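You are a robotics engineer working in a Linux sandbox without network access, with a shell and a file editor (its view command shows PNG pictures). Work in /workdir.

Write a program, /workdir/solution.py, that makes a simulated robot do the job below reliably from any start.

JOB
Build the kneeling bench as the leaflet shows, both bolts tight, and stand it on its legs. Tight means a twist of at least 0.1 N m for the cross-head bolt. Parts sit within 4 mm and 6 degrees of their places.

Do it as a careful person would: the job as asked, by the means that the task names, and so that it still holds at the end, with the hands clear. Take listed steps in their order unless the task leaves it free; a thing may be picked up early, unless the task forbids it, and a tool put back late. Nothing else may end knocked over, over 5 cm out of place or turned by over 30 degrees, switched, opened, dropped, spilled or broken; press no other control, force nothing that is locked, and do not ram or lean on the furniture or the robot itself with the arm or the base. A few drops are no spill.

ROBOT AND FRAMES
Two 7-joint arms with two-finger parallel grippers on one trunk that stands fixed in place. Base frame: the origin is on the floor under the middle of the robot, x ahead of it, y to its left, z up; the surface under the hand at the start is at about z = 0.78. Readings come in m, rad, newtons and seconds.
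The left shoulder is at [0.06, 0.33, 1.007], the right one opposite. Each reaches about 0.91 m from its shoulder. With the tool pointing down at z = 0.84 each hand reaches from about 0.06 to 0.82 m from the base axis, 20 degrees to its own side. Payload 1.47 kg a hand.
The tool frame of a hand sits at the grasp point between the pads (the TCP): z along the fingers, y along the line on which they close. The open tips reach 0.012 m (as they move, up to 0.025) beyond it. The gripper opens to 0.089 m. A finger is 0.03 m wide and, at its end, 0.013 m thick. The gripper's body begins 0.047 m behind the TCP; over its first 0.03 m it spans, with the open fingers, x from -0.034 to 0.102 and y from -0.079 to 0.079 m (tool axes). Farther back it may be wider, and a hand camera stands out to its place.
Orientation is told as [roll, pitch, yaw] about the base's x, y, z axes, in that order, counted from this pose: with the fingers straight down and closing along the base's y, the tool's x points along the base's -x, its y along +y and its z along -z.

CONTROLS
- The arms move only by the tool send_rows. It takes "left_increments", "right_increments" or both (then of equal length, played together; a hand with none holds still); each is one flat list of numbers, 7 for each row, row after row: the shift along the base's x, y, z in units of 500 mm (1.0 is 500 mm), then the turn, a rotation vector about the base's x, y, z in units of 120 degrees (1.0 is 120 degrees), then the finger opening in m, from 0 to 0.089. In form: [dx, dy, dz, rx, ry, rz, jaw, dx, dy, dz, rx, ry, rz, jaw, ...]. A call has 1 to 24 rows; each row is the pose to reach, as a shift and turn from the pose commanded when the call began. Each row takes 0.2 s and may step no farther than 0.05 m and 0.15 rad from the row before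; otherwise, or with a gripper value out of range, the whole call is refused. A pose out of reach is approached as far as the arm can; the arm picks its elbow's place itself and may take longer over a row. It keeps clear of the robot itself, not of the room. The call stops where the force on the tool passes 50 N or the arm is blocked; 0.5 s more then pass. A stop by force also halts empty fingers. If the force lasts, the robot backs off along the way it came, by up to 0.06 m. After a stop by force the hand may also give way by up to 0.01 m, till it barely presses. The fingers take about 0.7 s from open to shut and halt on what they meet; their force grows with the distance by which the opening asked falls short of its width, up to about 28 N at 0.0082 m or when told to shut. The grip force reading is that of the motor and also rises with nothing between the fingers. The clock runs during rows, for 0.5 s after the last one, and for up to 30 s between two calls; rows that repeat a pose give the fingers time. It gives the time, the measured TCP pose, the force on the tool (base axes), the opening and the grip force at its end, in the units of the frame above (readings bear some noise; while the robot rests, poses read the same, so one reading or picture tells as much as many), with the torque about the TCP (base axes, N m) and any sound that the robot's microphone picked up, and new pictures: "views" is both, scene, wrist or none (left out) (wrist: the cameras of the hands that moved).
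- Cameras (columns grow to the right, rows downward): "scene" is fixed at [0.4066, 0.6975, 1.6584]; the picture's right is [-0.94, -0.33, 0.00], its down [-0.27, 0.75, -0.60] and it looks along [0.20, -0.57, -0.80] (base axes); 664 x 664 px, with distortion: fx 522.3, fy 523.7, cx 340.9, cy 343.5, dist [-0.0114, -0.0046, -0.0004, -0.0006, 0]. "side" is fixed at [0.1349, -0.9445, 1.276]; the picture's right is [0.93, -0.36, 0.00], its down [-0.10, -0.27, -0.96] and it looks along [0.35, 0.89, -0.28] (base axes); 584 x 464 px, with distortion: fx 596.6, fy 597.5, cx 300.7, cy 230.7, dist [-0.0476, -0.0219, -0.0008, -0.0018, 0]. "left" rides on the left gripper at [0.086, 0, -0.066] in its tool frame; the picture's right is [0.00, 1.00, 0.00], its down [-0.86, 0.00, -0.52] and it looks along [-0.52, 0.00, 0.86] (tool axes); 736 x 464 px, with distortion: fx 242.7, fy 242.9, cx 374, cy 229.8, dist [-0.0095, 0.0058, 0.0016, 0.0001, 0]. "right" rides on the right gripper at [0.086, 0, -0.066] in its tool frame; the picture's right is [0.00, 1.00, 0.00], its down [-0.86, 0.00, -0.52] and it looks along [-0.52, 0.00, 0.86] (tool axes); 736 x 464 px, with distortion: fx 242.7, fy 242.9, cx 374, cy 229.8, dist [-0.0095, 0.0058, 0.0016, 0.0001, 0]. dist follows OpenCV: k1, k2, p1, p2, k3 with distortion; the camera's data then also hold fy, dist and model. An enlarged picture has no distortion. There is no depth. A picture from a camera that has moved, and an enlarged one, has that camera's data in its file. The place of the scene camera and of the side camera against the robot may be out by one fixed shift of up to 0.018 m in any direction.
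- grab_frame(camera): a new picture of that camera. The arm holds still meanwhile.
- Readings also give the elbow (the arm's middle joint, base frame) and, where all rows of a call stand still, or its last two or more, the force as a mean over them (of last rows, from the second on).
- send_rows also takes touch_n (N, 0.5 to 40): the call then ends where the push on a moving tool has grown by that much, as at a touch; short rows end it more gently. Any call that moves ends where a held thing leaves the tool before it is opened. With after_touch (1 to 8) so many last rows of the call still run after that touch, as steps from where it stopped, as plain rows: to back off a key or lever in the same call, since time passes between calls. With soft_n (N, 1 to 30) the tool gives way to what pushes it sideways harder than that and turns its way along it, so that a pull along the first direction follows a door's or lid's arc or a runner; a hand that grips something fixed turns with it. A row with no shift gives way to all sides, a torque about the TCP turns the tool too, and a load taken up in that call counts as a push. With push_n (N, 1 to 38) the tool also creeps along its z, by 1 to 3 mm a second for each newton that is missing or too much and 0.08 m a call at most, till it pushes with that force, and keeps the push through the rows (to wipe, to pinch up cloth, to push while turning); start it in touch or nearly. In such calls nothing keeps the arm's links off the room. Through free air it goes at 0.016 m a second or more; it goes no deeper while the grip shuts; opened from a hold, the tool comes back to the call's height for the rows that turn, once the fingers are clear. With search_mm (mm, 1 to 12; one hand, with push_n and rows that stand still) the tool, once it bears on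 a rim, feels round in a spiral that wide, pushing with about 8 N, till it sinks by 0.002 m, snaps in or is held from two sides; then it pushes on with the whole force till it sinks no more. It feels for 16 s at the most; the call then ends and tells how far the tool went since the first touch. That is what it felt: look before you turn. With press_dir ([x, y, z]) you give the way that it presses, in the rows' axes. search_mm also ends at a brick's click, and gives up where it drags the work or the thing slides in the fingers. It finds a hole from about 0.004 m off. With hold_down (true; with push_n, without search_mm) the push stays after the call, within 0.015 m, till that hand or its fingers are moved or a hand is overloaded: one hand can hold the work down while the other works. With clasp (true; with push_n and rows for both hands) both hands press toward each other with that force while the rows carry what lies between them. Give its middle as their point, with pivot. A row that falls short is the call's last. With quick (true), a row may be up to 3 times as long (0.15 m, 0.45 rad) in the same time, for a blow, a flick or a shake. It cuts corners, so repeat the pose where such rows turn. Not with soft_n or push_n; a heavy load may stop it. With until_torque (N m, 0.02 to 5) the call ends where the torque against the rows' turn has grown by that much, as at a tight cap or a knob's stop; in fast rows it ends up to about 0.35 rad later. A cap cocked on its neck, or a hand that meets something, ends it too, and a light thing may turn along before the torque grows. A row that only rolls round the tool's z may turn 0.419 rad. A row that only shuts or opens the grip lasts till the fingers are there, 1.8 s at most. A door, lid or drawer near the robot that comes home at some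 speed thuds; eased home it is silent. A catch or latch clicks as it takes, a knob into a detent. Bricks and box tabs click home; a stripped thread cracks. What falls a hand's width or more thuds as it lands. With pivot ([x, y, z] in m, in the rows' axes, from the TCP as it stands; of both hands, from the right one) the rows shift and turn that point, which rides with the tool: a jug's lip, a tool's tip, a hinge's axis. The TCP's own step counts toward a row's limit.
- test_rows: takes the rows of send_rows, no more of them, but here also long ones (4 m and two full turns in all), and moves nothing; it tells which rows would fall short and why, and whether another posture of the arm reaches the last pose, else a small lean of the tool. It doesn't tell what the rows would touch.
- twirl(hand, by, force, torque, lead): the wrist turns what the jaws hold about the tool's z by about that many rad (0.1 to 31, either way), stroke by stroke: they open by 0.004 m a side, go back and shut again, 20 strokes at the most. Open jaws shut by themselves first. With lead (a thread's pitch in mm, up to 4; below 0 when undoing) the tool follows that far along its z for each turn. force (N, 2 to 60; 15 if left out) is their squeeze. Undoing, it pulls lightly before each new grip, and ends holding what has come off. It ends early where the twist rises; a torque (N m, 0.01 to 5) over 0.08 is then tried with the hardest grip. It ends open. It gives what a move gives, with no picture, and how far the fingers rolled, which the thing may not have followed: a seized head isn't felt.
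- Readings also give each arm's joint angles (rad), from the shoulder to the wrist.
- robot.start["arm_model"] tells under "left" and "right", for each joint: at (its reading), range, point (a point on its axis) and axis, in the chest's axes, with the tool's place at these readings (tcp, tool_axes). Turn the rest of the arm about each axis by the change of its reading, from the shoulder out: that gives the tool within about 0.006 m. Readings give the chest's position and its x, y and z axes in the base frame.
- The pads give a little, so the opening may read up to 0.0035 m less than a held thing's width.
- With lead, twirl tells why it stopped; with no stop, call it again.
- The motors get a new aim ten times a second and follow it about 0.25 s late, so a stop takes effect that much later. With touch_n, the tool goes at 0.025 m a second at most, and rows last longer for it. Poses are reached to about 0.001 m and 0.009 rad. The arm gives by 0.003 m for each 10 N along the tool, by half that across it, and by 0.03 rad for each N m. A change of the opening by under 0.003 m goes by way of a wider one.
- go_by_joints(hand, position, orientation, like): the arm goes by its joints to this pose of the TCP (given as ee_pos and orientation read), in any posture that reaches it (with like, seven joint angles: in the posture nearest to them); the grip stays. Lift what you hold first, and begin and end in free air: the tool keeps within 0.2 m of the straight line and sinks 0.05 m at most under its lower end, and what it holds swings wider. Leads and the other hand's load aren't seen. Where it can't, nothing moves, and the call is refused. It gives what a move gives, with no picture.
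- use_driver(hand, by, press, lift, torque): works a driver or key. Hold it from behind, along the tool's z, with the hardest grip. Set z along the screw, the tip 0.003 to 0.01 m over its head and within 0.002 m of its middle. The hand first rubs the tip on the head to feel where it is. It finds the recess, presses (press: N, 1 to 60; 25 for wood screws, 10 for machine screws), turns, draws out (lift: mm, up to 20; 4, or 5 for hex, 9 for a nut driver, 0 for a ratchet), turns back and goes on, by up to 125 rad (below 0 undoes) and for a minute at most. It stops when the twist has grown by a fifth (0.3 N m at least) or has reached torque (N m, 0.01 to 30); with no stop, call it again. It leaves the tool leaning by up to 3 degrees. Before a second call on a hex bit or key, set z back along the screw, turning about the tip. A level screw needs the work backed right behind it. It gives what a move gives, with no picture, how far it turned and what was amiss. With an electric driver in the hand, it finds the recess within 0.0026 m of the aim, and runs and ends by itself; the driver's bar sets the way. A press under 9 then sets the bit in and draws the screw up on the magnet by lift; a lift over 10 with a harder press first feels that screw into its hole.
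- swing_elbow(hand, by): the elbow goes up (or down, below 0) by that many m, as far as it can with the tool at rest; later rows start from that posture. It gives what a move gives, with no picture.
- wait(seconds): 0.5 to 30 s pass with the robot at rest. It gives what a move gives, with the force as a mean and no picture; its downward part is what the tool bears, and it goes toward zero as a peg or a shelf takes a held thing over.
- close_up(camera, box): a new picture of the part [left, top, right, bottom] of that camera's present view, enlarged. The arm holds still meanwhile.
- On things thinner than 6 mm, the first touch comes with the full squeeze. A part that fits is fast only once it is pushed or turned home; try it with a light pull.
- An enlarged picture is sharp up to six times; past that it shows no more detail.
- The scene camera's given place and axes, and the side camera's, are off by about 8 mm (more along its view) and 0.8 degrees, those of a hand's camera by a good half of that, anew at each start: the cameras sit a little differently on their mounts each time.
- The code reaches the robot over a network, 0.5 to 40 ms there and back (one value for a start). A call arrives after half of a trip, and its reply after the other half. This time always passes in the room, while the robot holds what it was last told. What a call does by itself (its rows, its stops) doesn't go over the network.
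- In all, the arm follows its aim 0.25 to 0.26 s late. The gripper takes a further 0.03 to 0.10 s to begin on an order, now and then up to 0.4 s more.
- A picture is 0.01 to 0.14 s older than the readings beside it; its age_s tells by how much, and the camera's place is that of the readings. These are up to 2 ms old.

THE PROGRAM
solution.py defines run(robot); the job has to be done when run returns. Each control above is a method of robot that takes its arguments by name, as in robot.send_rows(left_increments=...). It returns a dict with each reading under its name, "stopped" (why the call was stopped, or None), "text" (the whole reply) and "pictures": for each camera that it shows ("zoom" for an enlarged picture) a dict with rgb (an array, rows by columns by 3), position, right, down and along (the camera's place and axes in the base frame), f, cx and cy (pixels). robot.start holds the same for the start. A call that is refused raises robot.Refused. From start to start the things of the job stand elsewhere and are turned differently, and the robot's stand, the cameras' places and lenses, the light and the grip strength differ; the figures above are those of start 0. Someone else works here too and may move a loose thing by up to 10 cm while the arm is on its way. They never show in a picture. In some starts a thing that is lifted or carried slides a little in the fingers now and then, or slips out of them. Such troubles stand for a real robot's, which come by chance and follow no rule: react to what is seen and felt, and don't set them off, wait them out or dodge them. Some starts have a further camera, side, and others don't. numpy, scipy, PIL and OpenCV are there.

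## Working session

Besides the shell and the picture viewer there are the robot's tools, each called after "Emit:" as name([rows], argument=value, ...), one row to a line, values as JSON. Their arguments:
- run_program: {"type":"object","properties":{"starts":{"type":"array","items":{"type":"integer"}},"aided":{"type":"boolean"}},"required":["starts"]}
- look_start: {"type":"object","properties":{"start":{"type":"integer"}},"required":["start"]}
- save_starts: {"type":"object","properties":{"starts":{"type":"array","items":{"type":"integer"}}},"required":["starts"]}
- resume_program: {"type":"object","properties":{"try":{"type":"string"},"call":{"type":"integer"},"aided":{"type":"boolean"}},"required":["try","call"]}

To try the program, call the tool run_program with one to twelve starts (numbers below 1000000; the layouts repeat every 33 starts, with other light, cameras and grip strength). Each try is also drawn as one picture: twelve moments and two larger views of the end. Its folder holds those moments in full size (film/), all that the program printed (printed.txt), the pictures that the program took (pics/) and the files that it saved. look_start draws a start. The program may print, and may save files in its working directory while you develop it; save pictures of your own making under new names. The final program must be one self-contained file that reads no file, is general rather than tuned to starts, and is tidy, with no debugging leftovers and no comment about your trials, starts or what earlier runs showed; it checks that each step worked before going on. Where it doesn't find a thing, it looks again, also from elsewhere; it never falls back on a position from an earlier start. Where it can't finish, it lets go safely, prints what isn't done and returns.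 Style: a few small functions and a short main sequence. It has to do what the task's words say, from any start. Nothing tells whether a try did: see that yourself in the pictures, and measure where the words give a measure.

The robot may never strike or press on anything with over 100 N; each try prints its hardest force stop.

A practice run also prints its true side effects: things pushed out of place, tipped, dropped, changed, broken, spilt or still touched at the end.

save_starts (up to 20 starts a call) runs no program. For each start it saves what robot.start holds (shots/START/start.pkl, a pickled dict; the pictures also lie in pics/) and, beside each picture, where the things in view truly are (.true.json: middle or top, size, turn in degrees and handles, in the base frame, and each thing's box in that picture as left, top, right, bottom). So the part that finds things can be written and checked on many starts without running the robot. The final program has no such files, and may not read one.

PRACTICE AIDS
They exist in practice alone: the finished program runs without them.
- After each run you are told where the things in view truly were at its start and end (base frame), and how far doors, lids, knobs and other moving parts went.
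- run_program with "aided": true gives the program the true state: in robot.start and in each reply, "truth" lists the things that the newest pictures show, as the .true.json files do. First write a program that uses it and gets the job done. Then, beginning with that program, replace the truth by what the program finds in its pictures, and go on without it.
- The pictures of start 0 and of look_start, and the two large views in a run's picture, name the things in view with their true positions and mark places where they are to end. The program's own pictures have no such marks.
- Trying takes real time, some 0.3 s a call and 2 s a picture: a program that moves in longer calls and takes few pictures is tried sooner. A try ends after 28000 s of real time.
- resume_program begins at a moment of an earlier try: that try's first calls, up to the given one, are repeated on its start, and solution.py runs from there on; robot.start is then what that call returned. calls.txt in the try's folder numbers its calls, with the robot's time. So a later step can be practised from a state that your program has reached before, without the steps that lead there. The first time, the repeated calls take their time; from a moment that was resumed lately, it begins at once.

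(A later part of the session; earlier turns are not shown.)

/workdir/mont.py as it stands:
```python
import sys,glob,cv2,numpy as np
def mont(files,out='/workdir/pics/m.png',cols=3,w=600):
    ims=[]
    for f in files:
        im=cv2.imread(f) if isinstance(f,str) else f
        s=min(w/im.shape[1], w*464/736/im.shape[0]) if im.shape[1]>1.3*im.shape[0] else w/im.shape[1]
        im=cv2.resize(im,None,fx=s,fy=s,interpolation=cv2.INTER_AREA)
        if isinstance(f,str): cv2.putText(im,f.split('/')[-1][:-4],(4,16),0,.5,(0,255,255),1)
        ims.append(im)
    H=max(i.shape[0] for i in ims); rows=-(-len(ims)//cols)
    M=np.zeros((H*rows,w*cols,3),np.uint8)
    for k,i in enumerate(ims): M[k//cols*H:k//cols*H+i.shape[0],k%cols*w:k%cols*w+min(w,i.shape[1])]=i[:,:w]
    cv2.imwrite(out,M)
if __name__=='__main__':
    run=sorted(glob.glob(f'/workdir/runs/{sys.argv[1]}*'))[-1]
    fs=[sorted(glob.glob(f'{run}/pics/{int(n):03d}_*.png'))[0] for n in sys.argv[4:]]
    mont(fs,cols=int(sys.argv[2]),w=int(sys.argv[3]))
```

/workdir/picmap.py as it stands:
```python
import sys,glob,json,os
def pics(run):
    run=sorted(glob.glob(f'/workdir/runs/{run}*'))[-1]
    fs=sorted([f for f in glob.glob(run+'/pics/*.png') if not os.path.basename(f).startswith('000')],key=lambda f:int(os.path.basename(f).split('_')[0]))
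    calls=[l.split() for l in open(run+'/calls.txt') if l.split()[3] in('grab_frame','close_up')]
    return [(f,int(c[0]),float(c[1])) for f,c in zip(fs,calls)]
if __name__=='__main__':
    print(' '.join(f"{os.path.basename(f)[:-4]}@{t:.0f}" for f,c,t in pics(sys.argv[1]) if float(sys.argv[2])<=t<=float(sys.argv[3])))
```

View /workdir/pics/m.png

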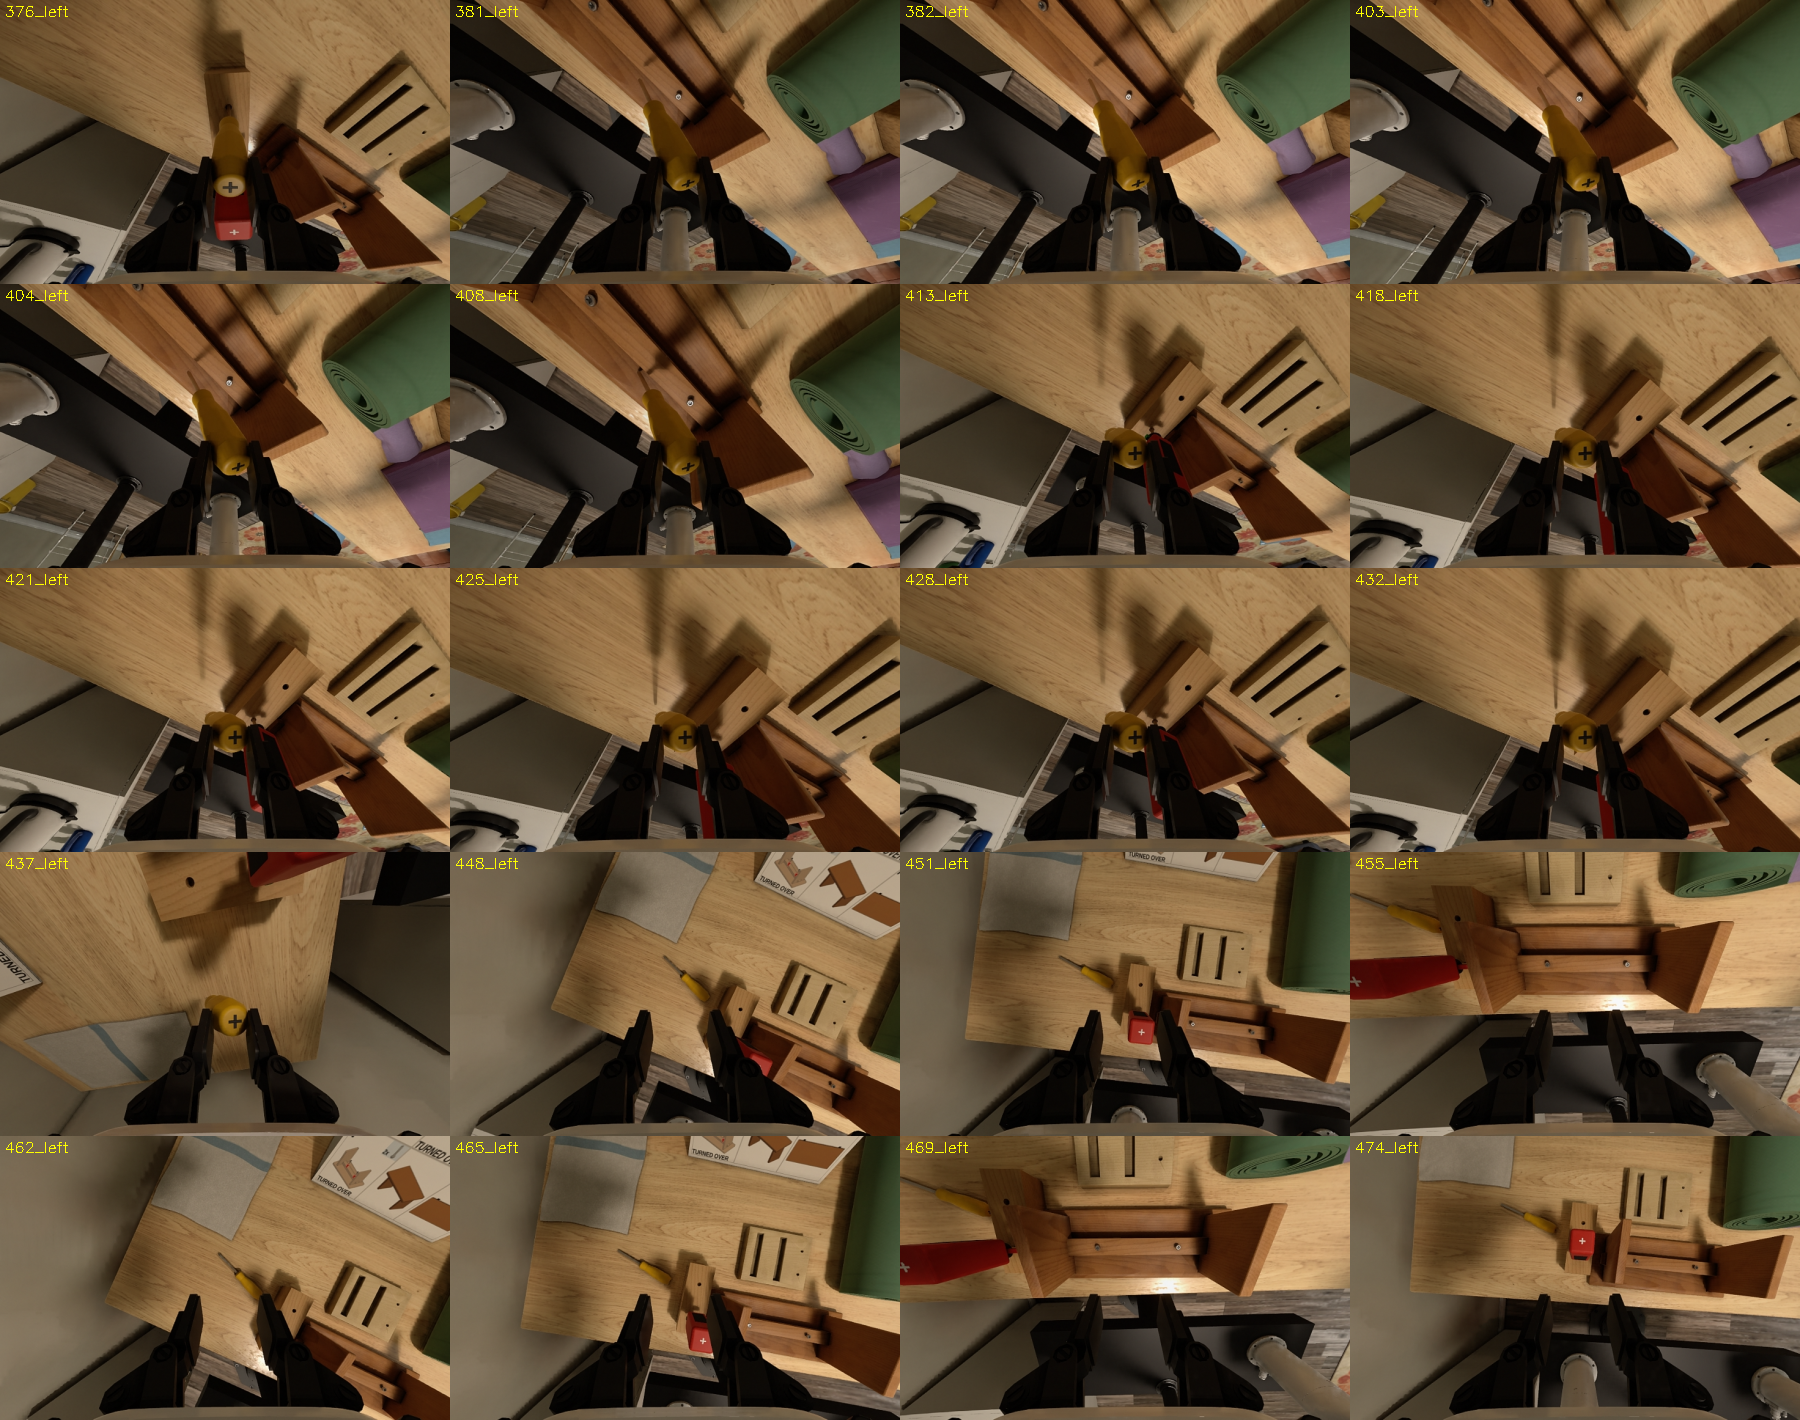

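```bash
cd /workdir; python - <<'E'
from picmap import pics
from mont import mont
P=[p for p in pics('064_start405') if 452<=p[2]<=471.3]
print([(p[0].split('/')[-1],p[2]) for p in P])
mont([p[0] for p in P],cols=3,w=560)
E
grep -n "^def pick" -A32 src/g_steps.py; sed -n 527,545p src/g_steps.py
```

```text
[('368_left.png', 453.9), ('369_zoom.png', 453.9), ('376_left.png', 463.9), ('377_zoom.png', 463.9), ('381_left.png', 471.2)]
45:def pick(rig, part, plan_for, rise, lift):
46-    plan = approach(rig, part, plan_for, rise)
47-    if part.fitted:
48-        raise Trouble(f"the {part.kind.name} is in the bench already")
49-    if not part.carrier:
50-        close_on(plan.hand, part, plan.grip)
51-        plan.hand.shift(UP * lift, 0.05)
52-    sight_held(plan.hand)
53-    return plan
54-
55-
56-def bring(hand, place):
57-    """Carry the held part to a place in the seat's frame, and check both the seat and the hold once more there."""
58-    seat = hand.rig.seat
59-    travel(hand, seat.pose @ place @ hand.held.local.inv)
60-    if not seat_stays(hand):
61-        inspect(hand)
62-        travel(hand, seat.pose @ place @ hand.held.local.inv)
63-    sight_held(hand)
64-
65-
66-def feel(hand, spot, lift):
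67-    """Touch a spot with the held part's lead, which tells how far down that is, and lift it again."""
68-    part = hand.held
69-    hand.shift(at_height(spot - part.lead, 0))
70-    if not hand.shift(UP * (spot[2] - 0.02 - part.lead[2]), 0.025, touch_n=3):
71-        raise Trouble(f"the {part.kind.name} does not meet what is under it")
72-    part.put(part.pose + UP * (spot[2] - part.lead[2]), hand)
73-    hand.shift(UP * lift)
74-
75-
76-def insert(hand, goal, way, depth, offsets, force, firm):
77-    """Feel the held part into an opening that begins so deep before a goal; on the rim, try a little aside."""
        if at_home(rig) or (driver.carrier and not has_slid(driver) and plan_for().hand):
            plan = pick(rig, driver, plan_for, 0.075, 0.085)
            bring(plan.hand, rig.seat.pose.inv @ plan.ways[1][0] + UP * 0.03)
            drive(plan.hand, loose[0])
        else:
            put_driver_back(rig)
    raise Trouble("the driver does not stay in the fingers")


def stow_driver(rig):
    """The driver goes back into its block; if that keeps failing, it is left lying so that the job can go on."""
    driver = rig.one(DRIVER)
    while not at_home(rig) and (rig.stowings < 3 or (driver.carrier and driver.source.z[2] > 0.9)):
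        rig.stowings += 1
        if driver.lost:
            locate(rig, driver)
        if not at_home(rig):
            put_driver_back(rig)
    if driver.carrier:
```

View /workdir/pics/m.png

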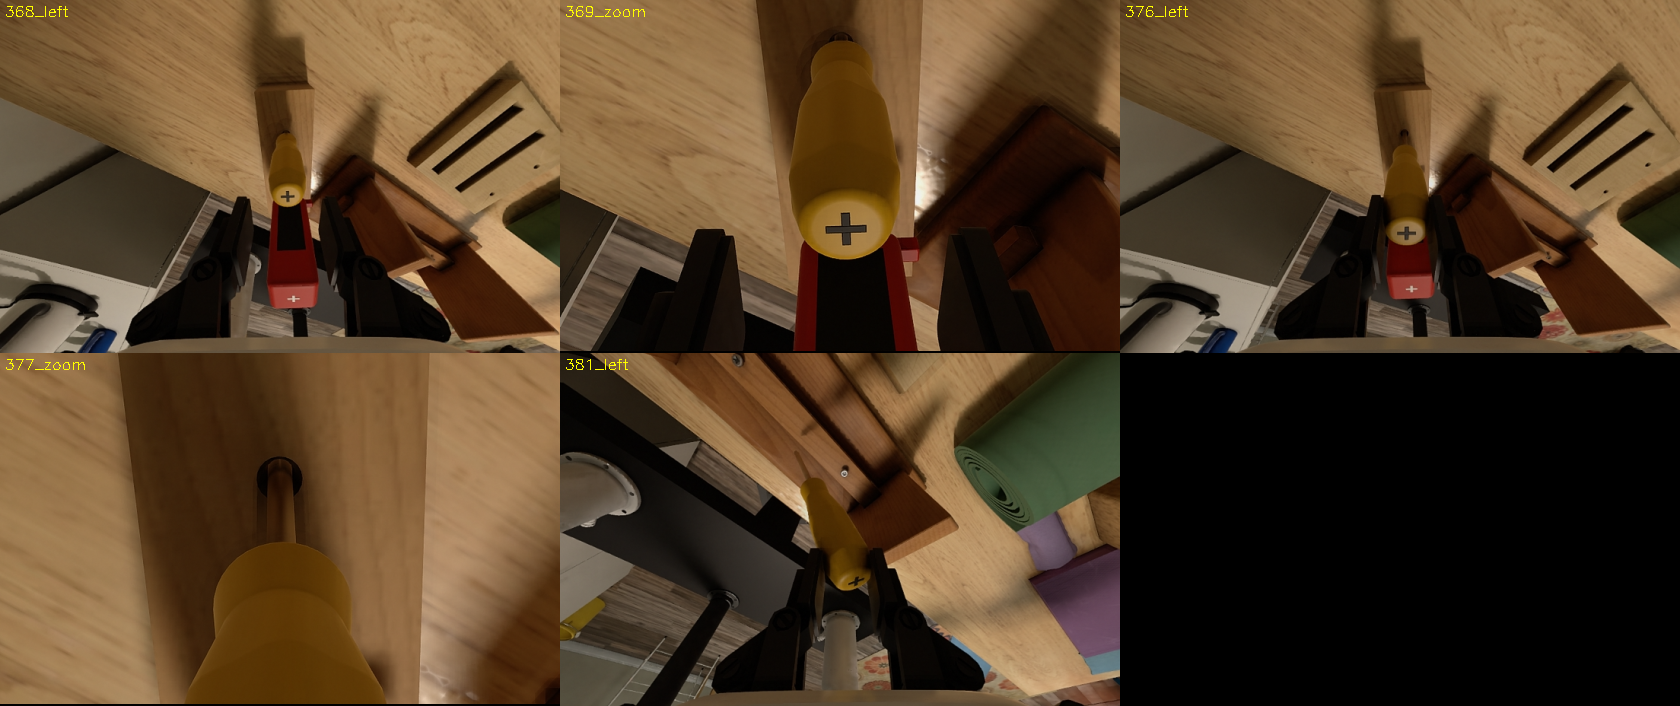

